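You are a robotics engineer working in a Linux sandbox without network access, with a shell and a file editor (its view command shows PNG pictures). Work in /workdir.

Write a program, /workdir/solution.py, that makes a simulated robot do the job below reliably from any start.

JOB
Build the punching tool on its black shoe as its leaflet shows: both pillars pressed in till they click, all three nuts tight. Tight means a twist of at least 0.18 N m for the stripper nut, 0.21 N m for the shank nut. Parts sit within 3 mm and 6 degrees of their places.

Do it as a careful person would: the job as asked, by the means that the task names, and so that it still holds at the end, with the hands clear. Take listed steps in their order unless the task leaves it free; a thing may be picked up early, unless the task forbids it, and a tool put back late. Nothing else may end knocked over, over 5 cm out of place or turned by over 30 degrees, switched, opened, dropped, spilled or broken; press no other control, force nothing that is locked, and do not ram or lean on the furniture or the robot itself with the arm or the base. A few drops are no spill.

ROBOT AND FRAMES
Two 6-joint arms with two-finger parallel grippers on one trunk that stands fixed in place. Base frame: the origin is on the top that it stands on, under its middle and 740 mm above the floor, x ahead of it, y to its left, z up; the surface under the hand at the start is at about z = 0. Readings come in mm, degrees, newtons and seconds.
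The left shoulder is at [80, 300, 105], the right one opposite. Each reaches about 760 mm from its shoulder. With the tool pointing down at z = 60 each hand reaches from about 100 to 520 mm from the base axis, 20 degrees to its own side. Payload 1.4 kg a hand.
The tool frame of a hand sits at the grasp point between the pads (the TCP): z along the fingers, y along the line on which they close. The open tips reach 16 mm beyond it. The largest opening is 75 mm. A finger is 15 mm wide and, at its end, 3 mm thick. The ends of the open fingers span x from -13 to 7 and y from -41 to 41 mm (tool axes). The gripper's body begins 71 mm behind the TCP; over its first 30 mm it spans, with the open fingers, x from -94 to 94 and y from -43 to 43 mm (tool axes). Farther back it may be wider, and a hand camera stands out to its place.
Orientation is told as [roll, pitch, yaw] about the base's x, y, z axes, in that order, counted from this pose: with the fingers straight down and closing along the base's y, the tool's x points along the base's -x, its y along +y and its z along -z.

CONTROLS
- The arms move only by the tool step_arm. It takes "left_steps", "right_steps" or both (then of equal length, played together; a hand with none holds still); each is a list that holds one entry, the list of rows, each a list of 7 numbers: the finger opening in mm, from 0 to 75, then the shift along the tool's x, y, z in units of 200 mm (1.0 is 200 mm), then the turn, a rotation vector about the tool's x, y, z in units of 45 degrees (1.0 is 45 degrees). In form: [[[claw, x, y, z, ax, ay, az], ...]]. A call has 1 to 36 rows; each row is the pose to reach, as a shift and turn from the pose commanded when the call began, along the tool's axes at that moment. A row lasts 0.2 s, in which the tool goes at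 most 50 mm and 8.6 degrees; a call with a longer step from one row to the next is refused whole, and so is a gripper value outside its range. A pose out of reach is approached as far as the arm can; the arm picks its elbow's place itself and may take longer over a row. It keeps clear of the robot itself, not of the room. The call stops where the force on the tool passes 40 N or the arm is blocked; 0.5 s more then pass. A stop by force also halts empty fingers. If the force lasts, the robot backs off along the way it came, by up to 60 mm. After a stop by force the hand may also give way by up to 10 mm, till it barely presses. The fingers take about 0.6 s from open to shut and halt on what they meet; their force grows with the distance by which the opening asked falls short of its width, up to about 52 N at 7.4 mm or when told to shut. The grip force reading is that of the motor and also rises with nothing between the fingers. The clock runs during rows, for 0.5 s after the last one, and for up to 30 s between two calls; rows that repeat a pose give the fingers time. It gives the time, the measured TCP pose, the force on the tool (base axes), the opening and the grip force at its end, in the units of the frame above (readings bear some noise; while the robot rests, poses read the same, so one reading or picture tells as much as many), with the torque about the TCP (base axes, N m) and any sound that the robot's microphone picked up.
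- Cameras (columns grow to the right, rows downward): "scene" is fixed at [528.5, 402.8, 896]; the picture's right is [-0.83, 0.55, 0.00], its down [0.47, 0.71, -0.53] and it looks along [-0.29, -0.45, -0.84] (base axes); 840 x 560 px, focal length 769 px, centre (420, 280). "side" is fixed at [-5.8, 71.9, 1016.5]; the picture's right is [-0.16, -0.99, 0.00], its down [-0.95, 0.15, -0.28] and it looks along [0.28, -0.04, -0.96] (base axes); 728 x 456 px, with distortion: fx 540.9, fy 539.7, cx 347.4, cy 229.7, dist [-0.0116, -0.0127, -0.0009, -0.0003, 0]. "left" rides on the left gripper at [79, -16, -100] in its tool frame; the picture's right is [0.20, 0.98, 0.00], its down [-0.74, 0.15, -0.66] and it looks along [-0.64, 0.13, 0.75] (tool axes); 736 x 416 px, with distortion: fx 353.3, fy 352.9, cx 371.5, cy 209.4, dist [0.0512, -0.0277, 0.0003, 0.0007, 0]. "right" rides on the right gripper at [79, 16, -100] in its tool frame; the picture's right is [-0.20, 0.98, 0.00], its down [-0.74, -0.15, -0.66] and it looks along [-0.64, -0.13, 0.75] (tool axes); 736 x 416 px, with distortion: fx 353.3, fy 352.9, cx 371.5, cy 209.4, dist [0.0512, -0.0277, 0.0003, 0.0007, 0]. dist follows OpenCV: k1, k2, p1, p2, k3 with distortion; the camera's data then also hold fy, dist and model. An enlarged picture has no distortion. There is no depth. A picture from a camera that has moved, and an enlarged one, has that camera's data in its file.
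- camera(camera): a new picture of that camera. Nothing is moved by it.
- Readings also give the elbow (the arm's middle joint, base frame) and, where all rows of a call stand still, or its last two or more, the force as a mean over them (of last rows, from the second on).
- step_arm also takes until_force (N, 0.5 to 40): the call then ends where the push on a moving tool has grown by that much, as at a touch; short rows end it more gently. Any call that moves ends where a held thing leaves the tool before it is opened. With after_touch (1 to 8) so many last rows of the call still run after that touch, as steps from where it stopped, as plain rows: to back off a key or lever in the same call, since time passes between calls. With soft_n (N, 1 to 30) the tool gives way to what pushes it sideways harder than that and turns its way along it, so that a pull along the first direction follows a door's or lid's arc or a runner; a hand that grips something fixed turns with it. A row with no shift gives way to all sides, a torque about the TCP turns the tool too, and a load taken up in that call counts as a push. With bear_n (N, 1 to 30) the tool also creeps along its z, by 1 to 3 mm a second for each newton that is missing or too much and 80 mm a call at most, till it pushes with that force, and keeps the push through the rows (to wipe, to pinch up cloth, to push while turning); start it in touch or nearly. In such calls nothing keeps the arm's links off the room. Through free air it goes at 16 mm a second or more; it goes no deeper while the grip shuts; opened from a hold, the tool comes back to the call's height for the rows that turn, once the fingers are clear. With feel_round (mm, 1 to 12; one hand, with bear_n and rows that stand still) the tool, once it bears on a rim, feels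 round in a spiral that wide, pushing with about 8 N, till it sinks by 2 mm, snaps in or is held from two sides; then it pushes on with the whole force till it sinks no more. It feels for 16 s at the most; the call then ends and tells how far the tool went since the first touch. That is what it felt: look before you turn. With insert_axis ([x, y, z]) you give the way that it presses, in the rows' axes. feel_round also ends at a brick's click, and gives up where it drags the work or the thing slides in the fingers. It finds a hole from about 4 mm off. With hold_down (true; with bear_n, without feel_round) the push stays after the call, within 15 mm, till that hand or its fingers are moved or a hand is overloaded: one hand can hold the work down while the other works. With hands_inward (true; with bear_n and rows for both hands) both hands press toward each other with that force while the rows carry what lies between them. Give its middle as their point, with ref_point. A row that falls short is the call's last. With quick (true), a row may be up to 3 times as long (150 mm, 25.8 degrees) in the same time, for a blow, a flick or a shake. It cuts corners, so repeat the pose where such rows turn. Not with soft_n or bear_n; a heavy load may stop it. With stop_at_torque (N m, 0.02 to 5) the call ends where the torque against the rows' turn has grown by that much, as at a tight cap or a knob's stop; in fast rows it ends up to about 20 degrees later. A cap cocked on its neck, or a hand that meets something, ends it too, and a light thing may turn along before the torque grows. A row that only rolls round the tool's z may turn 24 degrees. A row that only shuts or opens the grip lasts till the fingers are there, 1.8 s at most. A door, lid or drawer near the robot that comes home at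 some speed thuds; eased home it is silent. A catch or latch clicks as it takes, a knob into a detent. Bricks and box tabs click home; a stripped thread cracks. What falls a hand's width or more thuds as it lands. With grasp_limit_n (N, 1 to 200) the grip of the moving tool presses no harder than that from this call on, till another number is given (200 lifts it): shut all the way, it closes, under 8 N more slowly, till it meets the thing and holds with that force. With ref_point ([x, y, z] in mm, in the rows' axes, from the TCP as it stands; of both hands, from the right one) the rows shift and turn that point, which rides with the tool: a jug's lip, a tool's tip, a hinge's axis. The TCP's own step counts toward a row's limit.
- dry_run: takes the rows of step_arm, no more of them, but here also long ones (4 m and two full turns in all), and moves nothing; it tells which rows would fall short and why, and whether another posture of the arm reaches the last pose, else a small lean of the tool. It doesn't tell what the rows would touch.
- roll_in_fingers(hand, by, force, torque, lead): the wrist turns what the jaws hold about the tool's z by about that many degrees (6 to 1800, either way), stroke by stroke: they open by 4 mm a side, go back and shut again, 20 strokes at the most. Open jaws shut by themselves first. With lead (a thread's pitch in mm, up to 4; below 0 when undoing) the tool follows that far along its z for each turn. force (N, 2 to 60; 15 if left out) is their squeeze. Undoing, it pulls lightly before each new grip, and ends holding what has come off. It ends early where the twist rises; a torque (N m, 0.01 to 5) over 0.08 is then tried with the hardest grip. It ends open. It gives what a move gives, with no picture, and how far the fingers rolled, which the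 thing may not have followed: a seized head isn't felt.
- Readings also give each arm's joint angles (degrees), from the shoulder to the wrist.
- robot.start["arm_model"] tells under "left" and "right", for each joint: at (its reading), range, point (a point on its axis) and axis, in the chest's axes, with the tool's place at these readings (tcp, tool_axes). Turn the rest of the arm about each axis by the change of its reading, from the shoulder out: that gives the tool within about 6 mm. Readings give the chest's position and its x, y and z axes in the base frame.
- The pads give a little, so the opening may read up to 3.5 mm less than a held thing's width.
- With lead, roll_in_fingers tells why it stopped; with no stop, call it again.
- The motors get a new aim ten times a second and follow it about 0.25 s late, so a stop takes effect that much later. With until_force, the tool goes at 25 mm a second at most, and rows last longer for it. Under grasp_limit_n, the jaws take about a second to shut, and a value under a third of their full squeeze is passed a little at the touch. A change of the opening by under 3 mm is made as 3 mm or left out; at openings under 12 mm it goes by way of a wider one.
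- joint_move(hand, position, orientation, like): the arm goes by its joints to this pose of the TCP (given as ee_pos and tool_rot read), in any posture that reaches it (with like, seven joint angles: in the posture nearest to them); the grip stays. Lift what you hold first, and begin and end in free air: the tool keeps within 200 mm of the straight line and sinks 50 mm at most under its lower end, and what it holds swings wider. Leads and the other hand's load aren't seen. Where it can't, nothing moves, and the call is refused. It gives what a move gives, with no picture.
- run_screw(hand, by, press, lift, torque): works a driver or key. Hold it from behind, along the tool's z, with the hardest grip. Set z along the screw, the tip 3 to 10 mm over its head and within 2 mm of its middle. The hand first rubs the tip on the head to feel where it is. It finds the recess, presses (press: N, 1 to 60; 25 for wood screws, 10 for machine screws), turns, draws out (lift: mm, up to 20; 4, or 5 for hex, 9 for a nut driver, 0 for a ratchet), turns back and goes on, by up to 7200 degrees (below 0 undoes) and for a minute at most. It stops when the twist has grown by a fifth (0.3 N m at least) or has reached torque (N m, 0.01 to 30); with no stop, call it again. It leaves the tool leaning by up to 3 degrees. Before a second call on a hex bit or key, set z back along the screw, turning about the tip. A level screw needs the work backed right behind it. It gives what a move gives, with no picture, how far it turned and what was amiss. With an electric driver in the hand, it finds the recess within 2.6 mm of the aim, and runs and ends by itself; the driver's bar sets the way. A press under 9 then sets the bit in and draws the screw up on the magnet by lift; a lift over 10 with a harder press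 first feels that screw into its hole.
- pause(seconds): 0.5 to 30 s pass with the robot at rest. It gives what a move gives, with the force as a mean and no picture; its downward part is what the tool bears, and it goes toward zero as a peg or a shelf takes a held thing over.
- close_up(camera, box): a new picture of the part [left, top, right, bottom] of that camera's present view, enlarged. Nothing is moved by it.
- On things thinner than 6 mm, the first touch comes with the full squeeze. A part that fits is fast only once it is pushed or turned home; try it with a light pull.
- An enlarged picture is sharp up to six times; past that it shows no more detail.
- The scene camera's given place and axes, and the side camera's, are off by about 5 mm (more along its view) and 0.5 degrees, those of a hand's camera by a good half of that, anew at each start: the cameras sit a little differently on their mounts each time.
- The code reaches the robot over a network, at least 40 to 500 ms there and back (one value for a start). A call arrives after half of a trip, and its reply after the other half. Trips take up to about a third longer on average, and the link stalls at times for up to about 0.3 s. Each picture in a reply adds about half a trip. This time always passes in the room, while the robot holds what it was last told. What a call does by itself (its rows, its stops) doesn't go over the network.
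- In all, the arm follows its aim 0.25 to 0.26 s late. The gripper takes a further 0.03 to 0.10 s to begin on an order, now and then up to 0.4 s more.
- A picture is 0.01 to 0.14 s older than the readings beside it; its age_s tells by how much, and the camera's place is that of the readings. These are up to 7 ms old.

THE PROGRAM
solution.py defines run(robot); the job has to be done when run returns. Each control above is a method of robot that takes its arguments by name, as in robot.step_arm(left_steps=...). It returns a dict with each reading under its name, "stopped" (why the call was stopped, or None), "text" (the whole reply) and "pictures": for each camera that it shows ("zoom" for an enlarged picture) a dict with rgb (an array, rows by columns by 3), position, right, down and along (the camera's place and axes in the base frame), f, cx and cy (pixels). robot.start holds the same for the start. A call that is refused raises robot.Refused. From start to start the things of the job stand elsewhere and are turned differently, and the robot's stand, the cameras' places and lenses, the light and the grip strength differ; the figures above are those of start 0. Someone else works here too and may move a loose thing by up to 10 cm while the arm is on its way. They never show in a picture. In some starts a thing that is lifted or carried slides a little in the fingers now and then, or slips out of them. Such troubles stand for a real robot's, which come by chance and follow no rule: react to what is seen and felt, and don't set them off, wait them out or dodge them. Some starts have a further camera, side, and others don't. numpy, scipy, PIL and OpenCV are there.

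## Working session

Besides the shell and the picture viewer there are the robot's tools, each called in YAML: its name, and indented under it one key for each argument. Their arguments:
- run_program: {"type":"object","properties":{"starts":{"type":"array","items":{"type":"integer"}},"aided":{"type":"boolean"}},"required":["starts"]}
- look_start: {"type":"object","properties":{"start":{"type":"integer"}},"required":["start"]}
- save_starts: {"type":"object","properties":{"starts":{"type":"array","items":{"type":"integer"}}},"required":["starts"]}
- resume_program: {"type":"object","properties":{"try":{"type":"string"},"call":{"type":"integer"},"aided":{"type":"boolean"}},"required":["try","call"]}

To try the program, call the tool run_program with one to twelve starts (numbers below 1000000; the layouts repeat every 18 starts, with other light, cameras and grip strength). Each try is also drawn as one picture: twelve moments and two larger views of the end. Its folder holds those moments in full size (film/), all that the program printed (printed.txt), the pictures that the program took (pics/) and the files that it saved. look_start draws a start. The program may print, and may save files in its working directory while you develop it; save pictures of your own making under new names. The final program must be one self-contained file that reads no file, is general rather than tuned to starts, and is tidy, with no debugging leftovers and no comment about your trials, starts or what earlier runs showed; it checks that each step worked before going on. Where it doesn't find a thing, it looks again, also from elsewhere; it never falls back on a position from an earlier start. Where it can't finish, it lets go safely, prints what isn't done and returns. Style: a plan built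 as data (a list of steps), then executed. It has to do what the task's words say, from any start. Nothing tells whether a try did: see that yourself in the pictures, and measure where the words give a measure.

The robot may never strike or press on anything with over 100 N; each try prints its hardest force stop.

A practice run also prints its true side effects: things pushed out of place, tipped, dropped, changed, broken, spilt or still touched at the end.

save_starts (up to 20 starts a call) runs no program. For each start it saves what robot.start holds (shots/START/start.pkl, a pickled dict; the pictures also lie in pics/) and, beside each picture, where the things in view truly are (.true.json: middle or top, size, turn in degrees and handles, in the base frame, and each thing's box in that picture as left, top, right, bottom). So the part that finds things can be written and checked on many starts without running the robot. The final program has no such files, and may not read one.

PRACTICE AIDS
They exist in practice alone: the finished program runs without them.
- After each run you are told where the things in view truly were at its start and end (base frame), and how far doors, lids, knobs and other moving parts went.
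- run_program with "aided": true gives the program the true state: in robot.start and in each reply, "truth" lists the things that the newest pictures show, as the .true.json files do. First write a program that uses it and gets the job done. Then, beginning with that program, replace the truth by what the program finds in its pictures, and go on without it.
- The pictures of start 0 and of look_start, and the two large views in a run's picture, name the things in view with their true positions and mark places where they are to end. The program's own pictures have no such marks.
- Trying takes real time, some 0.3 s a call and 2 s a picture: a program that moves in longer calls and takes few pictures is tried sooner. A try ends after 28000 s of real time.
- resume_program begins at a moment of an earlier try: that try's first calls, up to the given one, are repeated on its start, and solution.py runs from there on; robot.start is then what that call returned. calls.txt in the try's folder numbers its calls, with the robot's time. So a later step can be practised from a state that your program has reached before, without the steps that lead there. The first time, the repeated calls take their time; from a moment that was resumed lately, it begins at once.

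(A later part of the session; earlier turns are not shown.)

```bash
cd /workdir; cat src/c_parts.py src/f_room.py; cat dev/harness.py dev/stub.py dev/ed.py dev/lg.sh
```

```text
# ---------------------------------------------------------------- the things, as measured

SHOE_TOP, STUD_Y, BORE_X = 20., 30., 55.


def shoe_shape():
    shape = Shape(2.5).block((-75, -45, 0), (75, 45, SHOE_TOP)).ring(14, SHOE_TOP)
    for sign in (-1, 1):
        shape.ring(8.2, SHOE_TOP, sign * BORE_X)
        shape.lathe([(7, SHOE_TOP), (7, 34), (3, 34), (3, 53.5), (2, 55)], 0, sign * STUD_Y, (1, 4))
    return shape


def bar_shape():
    shape = Shape().block((-43, -13, 0), (43, 13, 10)).ring(4.5, 10)
    return shape.ring(3.7, 10, -STUD_Y).ring(3.7, 10, STUD_Y)


def plate_shape():
    shape = Shape(2.5).block((-75, -22, 0), (75, 22, 16)).lathe([(9.5, 16), (9.5, 26)], rings=(1,))
    return shape.ring(5.6, 26).ring(8.3, 16, -BORE_X).ring(8.3, 16, BORE_X)


def spring_shape():
    shape = Shape(1.5).lathe([(13, 3.5), (13, 41)], rings=())
    shape.corners[:, 2] = np.repeat([0, 44], 4)
    for z, bulge in itertools.product((3.5, 41.2), (-2, 2)):
        shape.ring(10.85, z, bulge=bulge)
    return shape


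def rack_shape():
    return Shape(2.5).block((-71, -20, 0), (71, 20, 34)).ring(8.7, 34, -48).ring(8.7, 34, 48)


def leaflet_shape(half):
    face = [(0, -half, 0), (0, half, 0), (150, half, 265), (150, -half, 265)]
    return Shape(8.).line(*face, face[0]).hull(face + [(193, -half, 0), (193, half, 0)])


@functools.cache
def hand_shape(opening):
    """The two fingers and the gripper's body in the tool frame, with the fingers' outlines."""
    shape = Shape(1.5)
    for sign in (-1, 1):
        def at(*corners):
            return [(x, sign * (y + opening / 2), z) for x, y, z in corners]
        shape.line(*at((7, 23, -50), (6.8, 7.2, -11.5), (6.3, 2.7, 16), (6.3, 0, 16),
                       (-5.7, 0, 16), (-25.8, 0, -10), (-43.2, 0, -35)))
        middle = [(6.8, 0, -11.5), (6.8, 7.2, -11.5), (-27, 0, -11.5), (-27, 7.2, -11.5)]
        upper = [(7, 0, -50), (7, 23, -50), (-60, 0, -50), (-60, 23, -50)]
        shape.hull(at((6.3, 0, 16), (6.3, 2.7, 16), (-5.7, 0, 16), (-5.7, 2.7, 16), *middle))
        shape.hull(at(*middle, *upper))
        shape.hull(at(*upper, *itertools.product((7, -94), (0, 25), (-60, -72))))
    return shape.block((-94, -45, -100), (10, 45, -64), edges=False)


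# colours: (brightness, redness, yellowness), as logarithms against the grey table
BLACK, STEEL, PAPER, WOOD = (-.95, 0, -.04), (.15, 0, .02), (.45, .02, .05), (0, .25, .36)
RED, ORANGE, YELLOW = (-.6, .88, .07), (-.2, .49, .46), (-.15, .22, .82)


class Kind:
    """What all things of one sort share. Their frame stands at the foot, with z up when fitted.

    grips: (height on the axis, width there, how far the fingertips reach past that point).
    lying: (height of the axis at the foot, its slope) for a round part on its side.
    """

    def __init__(self, name, shape, colour=None, grips=(), lying=None, lies=False, foot=0., drop=0., knurl=None):
        self.name, self.shape, self.colour = name, shape, colour
        self.grips, self.drop, self.knurl = grips, drop, knurl
        self.round = not shape.hulls
        self.middle = (shape.corners.min(0) + shape.corners.max(0)) / 2
        self.size = np.ptp(shape.corners, axis=0)
        self.standing = shift(z=foot)
        self.lying = lying and shift(-self.middle[2], 0, lying[0]) @ turn('y', np.pi / 2 + lying[1] * DEG)
        self.stances = [self.standing] + ([self.lying] if lying else [])  # how it can rest on the table
        self.usual = self.lying if lies else self.standing


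SHOE = Kind('shoe', shoe_shape(), BLACK)
RACK = Kind('rack', rack_shape(), WOOD)
LEAFLET = Kind('leaflet', leaflet_shape(210), PAPER)
DIE = Kind('die', Shape(1.5).lathe([(14, 0), (14, 21), (13, 22)]).ring(4.2, 22), STEEL, [(17.5, 27, 5)], (13.5, 0))
BAR = Kind('stripper bar', bar_shape(), ORANGE, [(5.5, 26, 4)])
NUT = Kind('stripper nut', Shape(1.5).lathe([(12.9, 4.3), (12.9, 13.5), (12.4, 14)], rings=(0, 2)).ring(3.9, 14),
           YELLOW, [(8, 25, 5)], knurl=4.5)
PILLAR = Kind('pillar', Shape(1.5).lathe([(8, 0), (8, 14), (12.8, 14), (12.8, 18), (8, 18), (8, 92.5), (5.5, 99)],
                                         rings=(0, 2, 3, 6)),
              STEEL, [(48, 16, 7), (62, 16, 7), (78, 16, 7)], (14.2, 3.8), lies=True)
SPRING = Kind('spring', spring_shape(), YELLOW, [(28, 25, 7)], (12.5, 0))
PLATE = Kind('punch plate', plate_shape(), RED, [(7.5, 44, 5.5)])
PUNCH = Kind('punch', Shape(1.).lathe([(4, 0), (4, 11), (5, 11), (5, 55), (7.5, 55), (7.5, 64.2), (6.7, 65)],
                                      rings=(4, 5, 6)), STEEL, [(61, 15, 4.5)], (4, -3.6), foot=4, drop=2)
SHANK = Kind('shank nut', Shape(1.5).lathe([(15, 0), (15, 23), (13.5, 24.5), (9.5, 24.5), (9.5, 43.2), (8.5, 44.2)],
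                                           rings=(0, 1, 2, 4, 5)).ring(11.2, 0),
             BLACK, [(14, 29, 7), (37, 18, 7)], (14.5, 0), lies=True, knurl=11)
POLE = Kind('camera pole', Shape(9.).lathe([(52, 0), (52, 45), (42, 45), (42, 80), (24, 80), (24, 900)]))
FOOT = Kind('foot of an arm', Shape(9.).block((-40, -102, 0), (40, 102, 6)).lathe([(48, 0), (48, 140)]))
BACKDROP = Kind('row in which leaflets may stand', leaflet_shape(900))
WALL = Kind('wall behind the leaflets', Shape().block((0, -900, 0), (99, 1200, 900), edges=False))
SIDE_FENCE = Kind('end of the work place', Shape().block((-400, -99, 0), (900, 0, 700), edges=False))
UNSEEN = Kind('room of parts not yet seen', Shape().block((130, -520, 0), (600, 420, 70), edges=False))


class Thing:
    def __init__(self, kind, pose):
        self.kind, self.pose = kind, pose
        self.seat = None  # its pose in the shoe's frame, once it is fitted
        self.fast = False  # it has clicked in or is screwed tight
        self.propped = False  # it rests on something other than the table

    @property
    def middle(self):
        return self.pose[:3, :3] @ self.kind.middle + self.pose[:3, 3]

    @property
    def corners(self):
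        return carry(self.pose, self.kind.shape.corners)

    @property
    def upright(self):
        return self.pose[2, 2] > .9


# ---------------------------------------------------------------- keeping clear of things

@functools.cache
def hand_balls(side, opening):
    """Balls that fill the fingers, the gripper and its camera, in the tool frame."""
    finger = np.vstack([
        beads((4, 4, -10), (5, 1.4, 14.6), (-4.4, 1.4, 14.6), (-24, 4, -10), radius=1.4, pitch=5),
        beads((5, 6, -11), (5, 3.6, 2), (-14, 3.6, 2), (-25, 6, -11), radius=1.4, pitch=7),
        beads((2, 6, -22), (-30, 6, -22), radius=5.5, pitch=9),
        beads((0, 9, -36), (-40, 9, -36), radius=8.5, pitch=12),
        beads((-3, 12, -54), (-62, 12, -54), radius=13, pitch=16)]) + [0, opening / 2, 0, 0]
    eye = CAMERA_Y[side]
    body = [beads((-82, y, z), (-2, y, z), radius=18, pitch=20) for y in (-31, 0, 31) for z in (-74, -92)]
    return np.vstack([finger, finger * [1, -1, 1, 1], *body, [(84, eye, -107, 25)],
                      beads((-10, 0, -125), (70, eye, -115), radius=15, pitch=20),
                      beads((-44, 0, -120), (-44, 0, -166), radius=42, pitch=30)])


ARM_BALLS = [(1, beads((0, 0, 165), (0, 0, UPPER_ARM), radius=48, pitch=50)),
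             (2, beads((-45, 0, 0), (FOREARM[0], 0, FOREARM[1]), radius=42, pitch=50)),
             (3, np.array([(0, 0, 45, 50.)]))]


def load_balls(kind):
    """Balls that fill a part, in its own frame."""
    half = kind.size / 2
    if kind.round:
        radius = min(half[0], half[2])
        return beads((0, 0, radius / 2), (0, 0, 2 * kind.middle[2] - radius / 2), radius=half[0], pitch=8)
    edge = min(half[2], 8)
    x, y = half[:2] - edge / 2
    return beads((x, y, edge), (-x, y, edge), (-x, -y, edge), (x, -y, edge), (x, y, edge), radius=edge, pitch=14)


def body_balls(arm, q, opening, load=None):
    """Centres and radii of the balls that fill an arm at joint angles q; load is (kind, hold)."""
    frames = links(arm.base, q)
    groups = [(frames[5], hand_balls(arm.name, round(opening)))] + [(frames[k], balls) for k, balls in ARM_BALLS]
    if load:
        groups.append((frames[5] @ load[1], load_balls(load[0])))
    return (np.concatenate([carry(frame, balls[:, :3]) for frame, balls in groups], -2),
            np.concatenate([balls[:, 3] for _, balls in groups]))


def gaps(centres, radii, things, cap=30.):
    """For each ball its distance from the nearest of the things, up to cap."""
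    radii = np.broadcast_to(radii, centres.shape[:-1])
    out = np.full(radii.shape, cap)
    flat, reach = centres.reshape(-1, 3), radii.max() + cap
    low, high = flat.min(0) - reach, flat.max(0) + reach
    for thing in things:
        corners = thing.corners
        first, last = corners.min(0), corners.max(0)
        if (first < high).all() and (last > low).all():
            near = (np.maximum(first - centres, centres - last).max(-1) < radii + cap)
            gap = thing.kind.shape.distance(carry(inv(thing.pose), centres[near])) - radii[near]
            out[near] = np.minimum(out[near], gap)
    return out


def find_way(arm, goal, room, rng, margin=14.):
    """Joint angles to pass on the way to a goal so that room(path) keeps a margin, save near the ends."""
    start = arm.joints
    ends = room(np.array([start, goal])) - 1.5

    def clear(a, b):
        path = np.linspace(a, b, 3 + int(abs(b - a).max() / (2.2 * DEG)))
        need = np.minimum(margin, np.minimum(ends[0] + 2 * margin * abs(path - start).max(1),
                                             ends[1] + 2 * margin * abs(path - goal).max(1)))
        return all((room(path[k::3]) >= need[k::3]).all() for k in (1, 2, 0))

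    if clear(start, goal):
        return [goal]
    trees = [[[start]], [[goal]]]
    for attempt in range(250):
        grown, other = trees[attempt % 2], trees[1 - attempt % 2]
        branch = grown[rng.integers(len(grown)) if attempt > 12 else 0]
        span = rng.uniform(.3, 1.) * (1 + attempt / 60)
        via = (branch[-1] + rng.uniform(0, .5) * (other[0][0] - branch[-1])
               + span * (np.array([0, -14, -6, 0, 0, 0]) + rng.normal(size=6) * [5, 7, 9, 12, 8, 10]) * DEG)
        via = via.clip(JOINT_LOW + 6 * DEG, JOINT_HIGH - 6 * DEG)
        if not clear(branch[-1], via):
            continue
        grown.append(branch + [via])
        for twig in sorted(other, key=lambda twig: len(twig) + norm(twig[-1] - via))[:3]:
            if clear(via, twig[-1]):
                way = (grown[-1] + twig[::-1])[::1 if attempt % 2 == 0 else -1]
                for k in range(len(way) - 2, 0, -1):
                    if clear(way[k - 1], way[k + 1]):
                        del way[k]
                return way[1:]
    if margin > 10:
        return find_way(arm, goal, room, rng, margin / 2)
    raise NoWay('no clear way for the arm')
"""Practice only: logging proxy, overlays, checkpoints, truth."""
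import sys,pickle,json,glob,time,os,io
sys.path.insert(0,'/workdir/dev');sys.path.insert(0,'/workdir')
from load import load
load(globals())
from mont import mont
from PIL import Image
np.set_printoptions(suppress=True,linewidth=200,precision=2)
LOG=None;DRY=0;G=globals()
def log(*a):
    global LOG
    if LOG is None: LOG=open('log.txt','a')
    print(*a,file=LOG,flush=True)
def say(*a): print(*a,flush=True);log('>>',*a)
class Proxy:
    def __init__(s,robot): s.r=robot;s.start=robot.start;s.Refused=robot.Refused;s.n=0;s.truth=[];s.t=robot.start.get('time_s',0);s.last=robot.start;s.real=0
    def __getattr__(s,name):
        f=getattr(s.r,name)
        def call(**kw):
            t=time.time();r=f(**kw);s.n+=1;s.real+=time.time()-t
            if 'truth' in r and r.get('pictures'): s.truth=r['truth']
            if 'time_s' in r:
                s.t=r['time_s'];s.last=r;h=kw.get('hand') or ('left' if 'left_steps' in kw else 'right')
                extra=[l for l in r['text'].split('\n') if not l.startswith(('time_s','left_','right_','chest')) and 'joints allow' not in l]
                log(s.n,name,h,'t',s.t,'rows',len(kw.get(h+'_steps',[[]])[0]),{k:v for k,v in kw.items() if 'steps' not in k and k not in('hand','position','orientation')} or '',r[h+'_ee_pos'],r[h+'_tool_rot'],'F',r[h+'_force'],'T',r[h+'_ft_torque'],'w',r[h+'_width'],r[h+'_grip_force'],r['stopped'] or '',' | '.join(extra))
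            elif name=='dry_run':
                s.n-=DRY
                if 'every row' not in r['text']: log(s.n,'VET',r['text'][:250].replace('\n',' '))
            else: log(s.n,name,kw)
            return r
        return call
KINDS={k.name:k for k in G.values() if isinstance(k,Kind)}
KINDS['row of the leaflets']=BACKDROP
NAMES={'die shoe':SHOE,'die spring':SPRING,'round die':DIE,'stripper bar':BAR,'punch plate':PLATE,'round punch':PUNCH,'guide pillar':PILLAR,'stripper nut':NUT,'shank nut':SHANK}
def true_pose(t):
    k=NAMES[t['name']];c=t['centre'];yaw=t['yaw']*DEG
    if t['tilt']>45:
        p=on_table(k.lying,0,0,yaw+(np.pi if k is SHANK else 0));m=p[:3,:3]@k.middle+p[:3,3];return shift(c[0]-m[0],c[1]-m[1])@p
    return shift(c[0],c[1],t['foot_top_z'][0])@turn('z',yaw+(np.pi/2 if k is BAR else 0))
def truth_things(truth):
    out=[Thing(NAMES[t['name']],true_pose(t)) for t in truth if t['name'] in NAMES]
    p=[t for t in out if t.kind is PUNCH][0].pose[:3,3]
    return out+[Thing(RACK,on_table(RACK.standing,p[0],p[1],np.pi/2)),Thing(LEAFLET,shift(p[0]+115,p[1]-199)),Thing(LEAFLET,shift(p[0]+112,p[1]+395))]
def layout_truth(n):
    T={}
    for f in glob.glob(f'/workdir/shots/{n%18}/pics/*.true.json'):
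        for t in json.load(open(f))['things']: T[(t['name'],tuple(t['centre']))]=t
    return list(T.values())
def start_number(): return int(os.getcwd().split('start')[-1].split('_')[0])
def rgb_of(view,gamma=.7): return np.ascontiguousarray((255*((np.exp(view.image)-14).clip(0,255)/255)**gamma).astype('uint8'))
def draw(im,view,shape,pose,screens=(),col=(0,255,0)):
    p,a,n=view.outline(shape,pose,screens)
    for u in view.project(a): cv2.circle(im,(int(u[0]*16),int(u[1]*16)),14,col,-1,cv2.LINE_AA,4)
    return im
CUR={}
def watch():
    f0=G['fit']
    def fit(sightings,start,*a,**k):
        x,C=f0(sightings,start,*a,**k)
        if CUR.get('mute'): return x,C
        os.makedirs('fits',exist_ok=True);n=CUR['robot'].n
        for v in {s.view for s in sightings}:
            im=CUR['im'] if CUR.get('view') is v else rgb_of(v)
            for s in sightings:
                if s.view is v: draw(im,v,s.shape,s.place(x),s.screens)
            CUR['im'],CUR['view']=im,v
            Image.fromarray(im).save('fits/%04d.jpg'%n,quality=88)
        pickle.dump([(s.view.pose,s.place(x),s.support,next((k.name for k in KINDS.values() if k.shape is s.shape),None),s.view.screens[0][1] if s.view.screens else None) for s in sightings],open('fits/%04d.pkl'%n,'ab'))
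        log('   fit',x[:3],np.degrees(x[3:6]),'sd',np.sqrt(np.diag(C))[:3],'sup',[(round(s.support,2),s.count) for s in sightings])
        return x,C
    G['fit']=fit
    s0=Cell.snap
    def snap(cell,camera,*a,**k):
        v=s0(cell,camera,*a,**k);os.makedirs('snaps',exist_ok=True);w=copy.copy(v);w.image=None;w.answers={}
        jpg=cv2.imencode('.png',np.rint(np.exp(v.image)-14).clip(0,255).astype('uint8'))[1] if CUR.get('keep',True) else None
        with open('snaps/%04d_%s.pkl'%(CUR['robot'].n,sys._getframe(1).f_code.co_name),'wb') as f: P(f).dump((cell,w,jpg,camera.name,CUR.get('subject')))
        return v
    Cell.snap=snap
    l0=Cell.look_at
    def look_at(cell,arm,thing,*a,**k):
        CUR['subject']=thing;m=thing.middle;r=l0(cell,arm,thing,*a,**k);log('LOOK',thing.kind.name,m,thing.middle-m,r,thing.propped);CUR['subject']=None;return r
    Cell.look_at=look_at
    c0=Cell.check_seat
    def check_seat(cell,arm,thing,lead_in,doubts):
        CUR['subject']=thing;m=CUR.get('mute');CUR['mute']=True;r=c0(cell,arm,thing,lead_in,doubts);CUR['mute']=m;log('   doubts',[round(d[0]) for d in doubts]);log('SEAT',thing.kind.name,r,thing.seat is not None);CUR['subject']=None;return r
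    Cell.check_seat=check_seat
    n0=G['next_leg']
    def next_leg(*a):
        t=time.time();l=n0(*a);log('LEG',l.thing.kind.name,l.arm.name,'tilt',round(l.grasp.tilt/DEG),'cost',round(l.cost,1),'seat' if l.end.seat is not None else l.end.pose[:3,3],'%.0fs'%(time.time()-t));return l
    G['next_leg']=next_leg
    m0=Cell.settle
    def settle(*a):
        m=CUR.get('mute');CUR['mute']=True;r=m0(*a);CUR['mute']=m;log('   settle',round(r[0],2));return r
    Cell.settle=settle
class P(pickle.Pickler):
    def persistent_id(s,o):
        if isinstance(o,Proxy): return 'robot'
        if isinstance(o,Kind): return o.name
class U(pickle.Unpickler):
    def persistent_load(s,p): return CUR.get('robot') if p=='robot' else KINDS[p]
    def find_class(s,m,n): return G[n] if n in G and m in('harness','__main__','builtins','dbg') and isinstance(G[n],type) else super().find_class(m,n)
def save(cell,tag,extra=None):
    r=CUR['robot'];os.makedirs('ck',exist_ok=True)
    with open('ck/%04d_%s.pkl'%(r.n,tag),'wb') as f: P(f).dump((r.n,r.t,cell,extra))
    say('ck',r.n,tag,'t',r.t,'real',round(time.time()-CUR['t0']),'in calls',round(r.real))
def restore(path):
    n,t,cell,extra=U(open(glob.glob('/workdir/runs/'+path)[0],'rb')).load()
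    if CUR.get('robot'): CUR['robot'].n=n
    for a in cell.arms: a.__dict__.setdefault('heard','');a.__dict__.setdefault('barred',np.zeros((0,6)))
    cell.__dict__.setdefault('anchor',levelled(cell.shoe) if hasattr(cell.shoe,'propped') else None)
    for t in cell.things: t.__dict__.setdefault('propped',False)
    return cell,extra
def load_snap(path):
    cell,v,png,name,thing=U(open(glob.glob('/workdir/runs/'+path)[0],'rb')).load()
    v.image=np.log(cv2.imdecode(png,1).astype(np.float32)+14);return cell,v,name,thing
def begin(robot):
    CUR['robot']=Proxy(robot);CUR['t0']=time.time();watch();return CUR['robot']
def off(arm,goal): 
    e=inv(goal)@arm.tool;return np.r_[arm.tool[:3,3]-goal[:3,3],np.degrees(step_of(e)[3:])]
def gauge(c,T):
    S=[t for t in T if t.kind is SHOE][0].pose
    if S[:2,0]@c.shoe.pose[:2,0]<0: S=S@turn('z',np.pi)
    return c.shoe.pose@inv(S)
def report(c,T):
    Gg=gauge(c,T);o=['G%s'%np.rint(step_of(Gg)[[0,1,5]]*[1,1,573]).astype(int)]
    for t in c.things:
        L=[x for x in T if x.kind is t.kind]
        if L and t.kind is not SHOE and t.seat is None:
            x=min(L,key=lambda x:norm(x.middle-t.middle));d=t.middle-Thing(t.kind,Gg@x.pose).middle
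            o.append('%s%s%s%s'%(t.kind.name.split()[-1][:5] if t.kind is not SHANK else 'shank','P'*int(t.propped),np.rint(d).astype(int),'' if t.upright else 'a%d'%(angle_between(t.pose[:3,2],x.pose[:3,2])/DEG)))
    return ' '.join(o)
def judged(v,shape,pose,screens=(),im=None,gamma=.7):
    im=rgb_of(v,gamma) if im is None else im
    p,a,n=v.outline(shape,inv(v.pose)@pose,screens)
    if len(p)<2: return im
    size=a[:,2]/v.f;px=v.project(a);miss,clear=v.find_edges(px,n,max(2.,.6/np.median(size)));ok=clear*(abs(miss)<np.maximum(1.2,.5/size))
    for u,k in zip(px,ok): cv2.circle(im,(int(u[0]*16),int(u[1]*16)),18,(int(255*(1-k)),int(255*k),0),-1,cv2.LINE_AA,4)
    return im
def snaps(pat,kinds=None):
    for f in sorted(glob.glob('/workdir/runs/'+pat)):
        f=f[len('/workdir/runs/'):];cell,v,name,thing=load_snap(f)
        if kinds is None or (thing and thing.kind in kinds): yield f,cell,v,name,thing
def true_for(f,cell,thing):
    T=truth_things(layout_truth(int(f.split('start')[1].split('/')[0].split('_')[0])));Gg=gauge(cell,T)
    return min([Thing(t.kind,Gg@t.pose) for t in T if t.kind is thing.kind],key=lambda t:norm(t.middle-thing.middle))

import traceback
def drive(robot,ck=None,first=0,last=99):
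    robot=begin(robot);CUR['keep']=True
    if ck: cell,first=restore(ck)
    else: cell=Cell(robot)
    notes=[]
    for k,step in list(enumerate(PLAN))[first:last]:
        log('STEP',k,step.what)
        for attempt in range(ATTEMPTS):
            try:
                if attempt: G['recover'](cell)
                step.action(cell,*step.arguments);break
            except (Trouble,robot.Refused) as e:
                say('!',k,robot.n,str(e)[:100],'/'.join(f.name for f in traceback.extract_tb(e.__traceback__)[1:5]))
                os.makedirs('ck',exist_ok=True)
                with open('ck/%04d_trouble.pkl'%robot.n,'wb') as f: P(f).dump((robot.n,robot.t,cell,k))
        else:
            say('GAVE UP at',k,step.what)
            with contextlib.suppress(Trouble,robot.Refused): G['recover'](cell)
            return cell
        os.makedirs('ck',exist_ok=True)
        with open('ck/%04d_s%02d.pkl'%(robot.n,k+1),'wb') as f: P(f).dump((robot.n,robot.t,cell,k+1))
        log('ck',robot.n,k+1,'t',robot.t,'real',round(time.time()-CUR['t0']))
        if k==1: log(report(cell,truth_things(layout_truth(start_number()))))
    say('DONE t',robot.t,'real',round(time.time()-CUR['t0']));return cell
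import sys;sys.path.insert(0,'/workdir/dev')
from harness import *
def run(robot): drive(robot)
def sub(p,*pairs):
    p='/workdir/'+p;s=open(p).read()
    for a,b in zip(pairs[::2],pairs[1::2]):
        assert a in s,(p,a)
        s=s.replace(a,b)
    open(p,'w').write(s)
def between(p,a,b,new):
    p='/workdir/'+p;s=open(p).read();i=s.index(a);j=s.index(b,i) if b else len(s)
    open(p,'w').write(s[:i]+new+s[j:])
#!/bin/bash
# usage: lg.sh run from to
awk -v a=$2 -v b=$3 '/^[0-9]+ /{n=$1} n>=a&&n<=b' /workdir/runs/$1/log.txt | sed -E "s/, .insert_axis.: \[[^]]*\]//; s/ step_arm//; s/\{'camera': //; s/ T \[[^]]*\]//; s/ sd \[[^]]*\]//; s/the commanded pose is now the measured one//" | cut -c1-${4:-190}
```

```bash
cd /workdir; cat src/b_shape.py src/d_view.py
```

```text
# ---------------------------------------------------------------- shapes

class Shape:
    """A body of cones and convex hulls, with the edges that a camera can see on it."""

    def __init__(self, pitch=2.):
        self.pitch = pitch
        self.cones, self.hulls = [], []
        self.points, self.tangents, self.bulges = np.zeros((0, 3)), np.zeros((0, 3)), np.zeros(0)
        self.corners = np.zeros((0, 3))

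    def add_edge(self, points, tangents, bulge=0.):
        """With a bulge, the points are the middle of a round wire, and its outline is the edge."""
        self.bulges = np.r_[self.bulges, np.full(len(points), bulge)]
        self.points = np.vstack([self.points, points])
        self.tangents = np.vstack([self.tangents, np.broadcast_to(tangents, points.shape)])
        return self

    def spaced(self, a, b):
        count = max(2, int(norm(b - a) / self.pitch))
        return a + np.outer((np.arange(count) + .5) / count, b - a)

    def line(self, *corners):
        corners = np.array(corners, float)
        for a, b in zip(corners, corners[1:]):
            self.add_edge(self.spaced(a, b), unit(b - a))
        return self

    def ring(self, radius, z, x=0., y=0., bulge=0.):
        angle = np.linspace(0, 2 * np.pi, max(14, int(7 * radius / self.pitch)), endpoint=False)
        cos, sin = np.cos(angle), np.sin(angle)
        return self.add_edge(np.c_[x + radius * cos, y + radius * sin, z + 0 * cos],
                             np.c_[-sin, cos, 0 * cos], bulge)

    def lathe(self, profile, x=0., y=0., rings=None):
        """A turned body from (radius, z) pairs; rings picks the pairs that show as an edge."""
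        for k, (radius, z) in enumerate(profile):
            if rings is None or k in rings:
                self.ring(radius, z, x, y)
            box = [(x + i * radius, y + j * radius, z) for i in (-1, 1) for j in (-1, 1)]
            self.corners = np.vstack([self.corners, box])
        self.cones += [(x, y, z0, r0, z1, r1)
                       for (r0, z0), (r1, z1) in zip(profile, profile[1:]) if z1 > z0]
        return self

    def hull(self, corners):
        corners = np.array(corners, float)
        self.hulls.append(np.unique(ConvexHull(corners).equations.round(5), axis=0))
        self.corners = np.vstack([self.corners, corners])
        return self

    def block(self, low, high, edges=True):
        corners = np.array(list(itertools.product(*zip(low, high))), float)
        for a, b in itertools.combinations(corners, 2):
            if edges and np.sum(a != b) == 1:
                self.line(a, b)
        return self.hull(corners)

    def hides(self, eye, points, swell=0.):
        """Which points the body hides from the eye, all in the body's own frame."""
        hidden = np.zeros(len(points), bool)
        way = eye - points
        with np.errstate(divide='ignore', invalid='ignore'):
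            for planes in self.hulls:
                outside = points @ planes[:, :3].T + planes[:, 3] - swell
                rate = way @ planes[:, :3].T + 1e-9
                cut = -outside / rate
                hidden |= (np.where(rate < 0, cut, 0).max(1).clip(0)
                           < np.where(rate > 0, cut, 1).min(1).clip(None, 1))
            for x, y, z0, r0, z1, r1 in self.cones:
                ends = (np.array([[z0 - swell], [z1 + swell]]) - points[:, 2]) / (way[:, 2] + 1e-9)
                first, last = ends.min(0).clip(0), ends.max(0).clip(None, 1)
                slope = (r1 - r0) / (z1 - z0)
                dx, dy = points[:, 0] - x, points[:, 1] - y
                radius, growth = r0 + swell + slope * (points[:, 2] - z0), slope * way[:, 2]
                a = way[:, 0] ** 2 + way[:, 1] ** 2 - growth ** 2
                b = dx * way[:, 0] + dy * way[:, 1] - radius * growth
                t = np.stack([first, last, np.clip(-b / a, first, last)])
                inside = a * t * t + 2 * b * t + dx * dx + dy * dy - radius ** 2 < 0
                hidden |= (first < last) & inside.any(0)
        return hidden

    def edges(self, eye):
        """Points and tangents of the edges and outlines that are in view of the eye."""
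        points = [self.points + self.bulges[:, None] * unit(np.cross(self.tangents, eye - self.points))]
        tangents = [self.tangents]
        for x, y, z0, r0, z1, r1 in self.cones:
            cos = (r0 + (r1 - r0) * (eye[2] - z0) / (z1 - z0)) / (np.hypot(eye[0] - x, eye[1] - y) + 1e-9)
            for sign in (-1, 1) if abs(cos) < 1 and z1 - z0 > 2.5 else ():
                angle = np.arctan2(eye[1] - y, eye[0] - x) + sign * np.arccos(cos)
                a, b = (np.array([x + r * np.cos(angle), y + r * np.sin(angle), z])
                        for r, z in ((r0, z0), (r1, z1)))
                points.append(self.spaced(a, b))
                tangents.append(np.broadcast_to(unit(b - a), points[-1].shape))
        points, tangents = np.vstack(points), np.vstack(tangents)
        seen = ~self.hides(eye, points, -.2)
        return points[seen], tangents[seen]

    def distance(self, points):
        """Distance of the points from the body (a lower bound near corners), below 0 inside."""
        out = np.full(points.shape[:-1], np.inf)
        for planes in self.hulls:
            out = np.minimum(out, (points @ planes[:, :3].T + planes[:, 3]).max(-1))
        for x, y, z0, r0, z1, r1 in self.cones:
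            radial = np.hypot(points[..., 0] - x, points[..., 1] - y) - max(r0, r1)
            axial = abs(points[..., 2] - (z0 + z1) / 2) - (z1 - z0) / 2
            out = np.minimum(out, np.where((radial > 0) & (axial > 0), np.hypot(radial, axial),
                                           np.maximum(radial, axial)))
        return out


# ---------------------------------------------------------------- pictures and fitting shapes to them

class Lens:
    """A camera without its picture. pose is the camera's: x right, y down, z ahead."""

    def __init__(self, picture):
        self.f, self.centre = picture['f'], np.array([picture['cx'], picture['cy']]) - .5
        self.size = np.array(picture['rgb'].shape[1::-1])
        axes = np.array([picture['right'], picture['down'], picture['along']]).T
        self.pose = self.given = pose_of(Rotation.from_matrix(axes).as_matrix(), picture['position'])
        self.screens = []  # (shape, its pose from the camera, margin) of the robot's own parts

    def project(self, points):
        """Pixels of points that are given in the camera's frame."""
        return self.f * points[..., :2] / np.maximum(points[..., 2:], 1.) + self.centre

    def box_round(self, points, margin):
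        """The part of the picture, for a close-up, that holds the points and margin mm round them."""
        pixels = self.project(points)
        low, high = pixels.min(0).clip(0, self.size), pixels.max(0).clip(0, self.size)
        span = high - low + 2 * margin * self.f / max(np.median(points[:, 2]), 50)
        half = self.size / 2 * np.clip((span / self.size).max(), 1 / 6, 1)
        middle = ((low + high) / 2).clip(half, self.size - half)
        return np.rint(np.r_[middle - half, middle + half]).astype(int).tolist()

    def shows(self, points, screens=(), border=3, whole=False):
        pixels = self.project(points)
        seen = (points[:, 2] > 10) & ((pixels > border) & (pixels < self.size - 1 - border)).all(1)
        for shape, pose, margin in () if whole else [*self.screens, *screens]:
            if seen.any():
                back = inv(pose)
                seen[seen] = ~shape.hides(back[:3, 3], carry(back, points[seen]), margin)
        return seen

    def outline(self, shape, pose, screens=(), whole=False):
        """The visible edge points of a shape at a pose (from the camera), their pixels and normals."""
        points, tangents = shape.edges(inv(pose)[:3, 3])
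        ahead = carry(pose, points)
        seen = slice(None) if whole else self.shows(ahead, screens)
        points, ahead, tangents = points[seen], ahead[seen], tangents[seen] @ pose[:3, :3].T
        along = tangents[:, :2] - ahead[:, :2] * tangents[:, 2:] / ahead[:, 2:]
        keep = norm(along, axis=1) > .25
        return points[keep], ahead[keep], unit(along[keep, ::-1] * [-1, 1])


def cells_of(pixels, scale, chart):
    """Rows and columns of the pixels in a chart that has cells of scale x scale pixels and a rim of one cell."""
    cells = np.rint((pixels - scale // 2) / scale + 1).astype(int)
    return cells[..., 1].clip(0, chart.shape[0] - 1), cells[..., 0].clip(0, chart.shape[1] - 1)


class View(Lens):
    """One picture, free of distortion."""

    def __init__(self, picture):
        super().__init__(picture)
        rgb = picture['rgb']
        if picture.get('dist') is not None:
            lens = np.array([[self.f, 0, self.centre[0]], [0, picture['fy'], self.centre[1]], [0, 0, 1]])
            plain = lens.copy()
            plain[1, 1] = self.f
            rgb = cv2.undistort(rgb, lens, np.array(picture['dist'], float), None, plain)
        self.image = np.log(rgb.astype(np.float32) + 14)
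        self.answers = {}

    def find_edges(self, pixels, normals, reach):
        """For each pixel, the offset along its normal to the likeliest edge, and that edge's clearness."""
        stride = max(1., reach / 14)
        count = int(np.ceil(reach / stride)) + 3
        image = self.blurred(.6 * round(stride) + .15)
        offsets = np.arange(-count, count + 1) * stride
        grid = (pixels[:, None, None] + offsets[:, None, None] * normals[:, None, None]
                + np.arange(-3, 4)[:, None] * stride * (normals[:, ::-1] * [1, -1])[:, None, None])
        grid = grid.reshape(len(pixels), -1, 2).astype(np.float32)
        samples = cv2.remap(image, grid, None, cv2.INTER_LINEAR, borderMode=cv2.BORDER_REPLICATE)
        profile = samples.reshape(len(pixels), len(offsets), -1, 3).mean(2)
        slope = norm(profile[:, 2:] - profile[:, :-2], axis=2)
        before, middle, after = slope[:, :-2], slope[:, 1:-1], slope[:, 2:]
        floor = max(.045, 2.2 * np.percentile(slope, 30))
        clear = np.where((middle >= before) & (middle > after), middle ** 2 / (middle ** 2 + floor ** 2), 0)
        offsets = offsets[2:-2]
        best = np.argmax(clear * middle ** .25 * np.exp(-.7 * (offsets / reach) ** 2), 1)
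        pick = np.arange(len(pixels)), best
        bend = np.minimum(before[pick] - 2 * middle[pick] + after[pick], -1e-6)
        return offsets[best] + stride * np.clip((before[pick] - after[pick]) / (2 * bend), -.5, .5), clear[pick]

    def blurred(self, sigma):
        if sigma not in self.answers:
            self.answers[sigma] = cv2.GaussianBlur(self.image, (0, 0), sigma)
        return self.answers[sigma]

    def has_colour(self, colour, zoom):
        """A chart of the pixels that have this colour; steel also has to shine out of its surroundings."""
        red, green, blue = cv2.split(self.blurred(1.15))
        tints = np.dstack([green, red - green, green - blue])
        off = tints - np.median(tints[:len(tints) // 2:5, ::5], (0, 1)) - colour
        same = (abs(off[..., 0]) < .65) & (norm(off[..., 1:], axis=2) < .1 + .3 * norm(colour[1:]))
        if colour is STEEL:
            same &= cv2.morphologyEx(green, cv2.MORPH_TOPHAT, np.ones((int(28 * zoom),) * 2)) > .14
        return np.pad(same.astype(np.float32), 1)

    def edge_maps(self, scale):
        """How clearly an edge runs through each cell of scale x scale pixels, for 8 directions."""
        if ('edges', scale) not in self.answers:
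            image = cv2.GaussianBlur(self.image, (0, 0), .55 * scale + .25)
            image = image[scale // 2::scale, scale // 2::scale]
            gx, gy = (cv2.Sobel(image, cv2.CV_32F, k, 1 - k) / 4 for k in (1, 0))
            floor = max(.08, 2.5 * float(np.median(norm(gx, axis=2))))
            maps = []
            for angle in np.arange(8) * np.pi / 8:
                cos, sin = np.float32(np.cos(angle)), np.float32(np.sin(angle))
                across = ((gx * cos + gy * sin) ** 2).sum(2)
                along = ((gy * cos - gx * sin) ** 2).sum(2)
                clear = (across - 2 * along).clip(0) / (across + along + floor ** 2)
                maps.append(np.pad(clear - .5 * cv2.blur(clear, (11, 11)), 1))
            self.answers['edges', scale] = np.array(maps, np.float32)
        return self.answers['edges', scale]

    def edge_score(self, pixels, normals, scale):
        """Looks up the edge maps; pixels outside the picture count as no edge."""
        direction = np.rint(np.arctan2(normals[..., 1], normals[..., 0]) * 8 / np.pi).astype(int) % 8
        maps = self.edge_maps(scale)
        return maps[direction, *cells_of(pixels, scale, maps[0])]

    def best_slide(self, outlines, reach):
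        """The shift in the picture, of up to reach pixels, that lays the outlines best on its edges."""
        pixels = self.project(np.vstack([o[1] for o in outlines]))
        normals = np.vstack([o[2] for o in outlines])
        if len(pixels) < 8:
            return np.zeros(2)
        thin, scale = 1 + len(pixels) // 260, int(np.clip(reach // 22, 2, 6))
        steps = np.arange(-int(reach / scale), int(reach / scale) + 1) * scale
        slides = np.stack(np.meshgrid(steps, steps), -1).reshape(-1, 2)
        score = self.edge_score(pixels[::thin] + slides[:, None], normals[::thin], scale).mean(1)
        return slides[np.argmax(score * (1 - .2 * (norm(slides, axis=1) / reach) ** 2))].astype(float)


class Sighting:
    """A shape in a view; place(x) gives its pose from the camera for the unknowns x."""

    def __init__(self, view, shape, screens, place):
        self.view, self.shape, self.place, self.screens = view, shape, place, screens
        self.support, self.count = 0., 0

    def outline(self, x):
        return self.view.outline(self.shape, self.place(x), self.screens)

    def equations(self, x, reach, slide=None):
        """Rows of the linearised fit in mm: their gradients, misses and clearness."""
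        view, pose = self.view, self.place(x)
        points, ahead, normals = self.outline(x)
        self.count, self.support = len(points), 0.
        if len(points) < 4:
            return np.zeros((0, len(x))), np.zeros(0), np.zeros(0), np.zeros(0)
        size = ahead[:, 2] / view.f
        if slide is None:
            miss, clear = view.find_edges(view.project(ahead), normals, max(2., reach / np.median(size)))
        else:
            miss, clear = normals @ slide, np.ones(len(points))
        push = np.c_[normals, -np.sum(normals * ahead[:, :2], 1) / ahead[:, 2]] @ pose[:3, :3]
        back = inv(pose)
        change = np.array([back @ self.place(x + step) - np.eye(4) for step in np.eye(len(x)) * 1e-5]) * 1e5
        twist = np.c_[change[:, :3, 3], change[:, 2, 1], change[:, 0, 2], change[:, 1, 0]]
        self.support = float(np.mean(clear * (abs(miss) < np.maximum(1.2, .5 / size))))
        return np.c_[push, np.cross(points, push)] @ twist.T, miss * size, clear, np.hypot(.2, .5 * size)


NARROW = (3., 2., 1.2, .8, .6)
WIDE = (6., 4.5, *NARROW)


def fit(sightings, start, spread, search=0., reaches=NARROW):
    """Moves the unknowns till the shapes lie on the pictures' edges.

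    spread is how uncertain the start is (deviations or a covariance), search how far in mm the
    shapes may lie from it in the pictures. Gives the unknowns and their covariance.
    """
    start = np.array(start, float)
    prior = inv(np.diag(np.square(spread)) if np.ndim(spread) == 1 else spread)
    x, known = start, prior
    for reach in ([None] if search else []) + list(reaches):
        slides = {}
        for view in {s.view for s in sightings} if reach is None else ():
            outlines = [s.outline(x) for s in sightings if s.view is view]
            depths = np.concatenate([o[1][:, 2] for o in outlines])
            if len(depths):
                slides[view] = view.best_slide(outlines, search * view.f / np.median(depths))
        rows = [s.equations(x, reach, slides.get(s.view)) for s in sightings]
        share = np.concatenate([np.full(len(r[1]), 25 / (25 + len(r[1]))) for r in rows])
        gradient, miss, clear, noise = (np.concatenate(column) for column in zip(*rows))
        step = np.zeros(len(x))
        for narrowing in (1., .6, .4, .3):
            scale = np.maximum(noise, (reach or 8.) * narrowing)
            left = miss - gradient @ step
            weight = share * clear / (1 + (left / scale) ** 2) ** 2 / np.maximum(noise, .4 * scale) ** 2
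            known = prior + gradient.T @ (weight[:, None] * gradient)
            step = np.linalg.solve(known, prior @ (start - x) + gradient.T @ (weight * miss))
        x = x + step
    for sighting in sightings:
        sighting.equations(x, .6)
    return x, inv(known)



class FixedCamera:
    def __init__(self, robot, name):
        self.name, self.lens = name, Lens(robot.start['pictures'][name])
        self.eye = self.lens.given

    def locate(self, view):
        view.pose = self.eye
```

```bash
cd /workdir; grep -h VET runs/02[89]*/log.txt | cut -d' ' -f3- | sed -E 's/[0-9]+(\.[0-9]+)?/N/g' | sort | uniq -c | sort -rn | head -12 | cut -c1-330; cat dev/t23.py; cat dev/t22.py; cat dev/t14.py
```

```text
    237 left hand would fall short: row N (row N: joint N at its end (N is at the shoulder); short by N mm and N degrees; another posture of the arm reaches the last pose)
    131 right hand would fall short: row N (row N: joint N at its end (N is at the shoulder); short by N mm and N degrees; another posture of the arm reaches the last pose)
     61 left hand would fall short: row N (row N: the arm can't take that pose from this posture; short by N mm and N degrees; another posture of the arm reaches the last pose)
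     25 right hand would fall short: row N, N, N, N, N, N, N (row N: joint N at its end (N is at the shoulder); short by N mm and N degrees; another posture of the arm reaches the last pose)
     21 right hand would fall short: row N (row N: joint N, N at its end (N is at the shoulder); short by N mm and N degrees; another posture of the arm reaches the last pose)
     19 left hand would fall short: row N, N, N, N, N, N, N, N (row N: joint N at its end (N is at the shoulder); short by N mm and N degrees; another posture of the arm reaches the last pose)
     17 right hand would fall short: row N, N, N, N, N, N, N, N, N (row N: joint N at its end (N is at the shoulder); short by N mm and N degrees; another posture of the arm reaches the last pose)
     16 left hand would fall short: row N, N (row N: joint N at its end (N is at the shoulder); short by N mm and N degrees; another posture of the arm reaches the last pose)
     15 right hand would fall short: row N, N, N, N, N, N, N, N (row N: joint N at its end (N is at the shoulder); short by N mm and N degrees; another posture of the arm reaches the last pose)
     15 left hand would fall short: row N, N, N, N, N, N (row N: joint N at its end (N is at the shoulder); short by N mm and N degrees; another posture of the arm reaches the last pose)
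     14 left hand would fall short: row N, N, N, N, N, N, N (row N: joint N at its end (N is at the shoulder); short by N mm and N degrees; another posture of the arm reaches the last pose)
     13 right hand would fall short: row N, N, N, N, N, N, N, N, N, N (row N: joint N at its end (N is at the shoulder); short by N mm and N degrees; another posture of the arm reaches the last pose)
from harness import *
D=collections.defaultdict(list)
def torq(base,q,p):
    fr=links(base,q);out=np.zeros(6)
    for j,(k,ax) in enumerate(((0,2),(1,1),(2,1),(3,1),(4,0),(5,2))):
        o=fr[k][:3,3] if j<5 else fr[4][:3,3]
        out[j]=np.cross(p-o,-UP/102)@fr[k][:3,ax]
    return out
for pat in('027_*/snaps/*take*','029_*/snaps/*take*','027_*/snaps/*insert*','029_*/snaps/*insert*','02[79]_*/snaps/*set_down*','029_*/snaps/*bring*'):
  last=None
  for f,c,v,name,thing in snaps(pat):
    a=c.arms[name=='right'];n=int(f.split('/')[-1][:4])
    first=last is None or abs(n-last)>12;last=n
    if a.held and first: D[a.held.kind.name].append((torq(a.base,a.joints,a.held.middle),np.degrees(a.motors-a.aim),'take' in f))
pickle.dump(dict(D),open('/tmp/droop.pkl','wb'))
for k,L in D.items():
    X=np.array([l[0] for l in L]);Y=np.array([l[1] for l in L]);tk=np.array([l[2] for l in L])
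    print(k,len(L),'deg per Nm/kg',(X*Y).sum(0)[1:]/(X*X).sum(0)[1:],'rms torque',np.sqrt((X*X).mean(0))[1:],'mean Y take',Y[tk].mean(0)[1:],'ins',Y[~tk].mean(0)[1:])
from harness import *
for pat in sys.argv[1:]:
  for f,c,v,name,thing in snaps(pat):
    a=c.arms[name=='right'];o=[]
    if not a.held: continue
    try: check_hold(a,v)
    except Trouble: pass
    c.move_thing(c.shoe,c.anchor);base=c.shoe.pose
    for sp in ([2,2,1,.005,.005,.01],[4,4,4,.02,.02,.02]):
        p,C,s=c.match([v],c.shoe,sp,6)
        if sp[0]>3:
            p2,C,s=c.match([v],c.shoe,sp,0,p);p=p2
        part=inv(p)@a.held.pose
        o.append('%s %s sd%s s%.2f foot%s'%(np.round(step_of(p@inv(base))[3:]/DEG,1),np.round((p@shift(z=27))[:3,3]-(base@shift(z=27))[:3,3],1),np.round(np.sqrt(np.diag(C))[:3],1),s,np.round(part[:3,3],1)))
    print(f[9:11],f.split('/')[-1][:4],a.held.kind.name[-6:],'q5 %d'%(a.motors[4]/DEG),' | '.join(o).replace('  ',' '))
from harness import *
c,_=restore(sys.argv[1]);c.fences.pop(UNSEEN,None);c.last_seen=None
for step in PLAN:
    if step.action is mount:
        kind,seats,lead=step.arguments;t0=time.time()
        taken=[t.seat[:2,3] for t in c.fitted() if t.kind is kind];seats=[s for s in seats if not any(np.allclose(s[:2,3],p) for p in taken)];o=[]
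        for _ in range(5):
            try: l=next_leg(c,[t for t in c.loose() if t.kind is kind],seats,lead)
            except Trouble as e: o.append(str(e));break
            o.append('%s %s %d c%.1f'%(l.thing.kind.name[-6:],l.arm.name[0],l.grasp.tilt/DEG,l.cost));l.thing.pose=l.end.pose;l.thing.propped=False
            if l.end.seat is not None: l.thing.seat=l.end.seat;break
        print(' > '.join(o),'%.0fs'%(time.time()-t0),end=' | ')
    if step.action is tighten:
        nut=not_yet_fast(c,step.arguments[0]);nut.fast=True
        try: h=Screwing(c,nut,nut.seat,1);print('sweep',h.arm.name[0],int(np.ptp(h.spins)/DEG),round(h.hand[0,2],2),end=' | ')
        except Trouble as e: print(e,end=' | ')
        nut.seat=shift(*nut.seat[:2,3],step.arguments[1]);nut.pose=c.shoe.pose@nut.seat
print()
```

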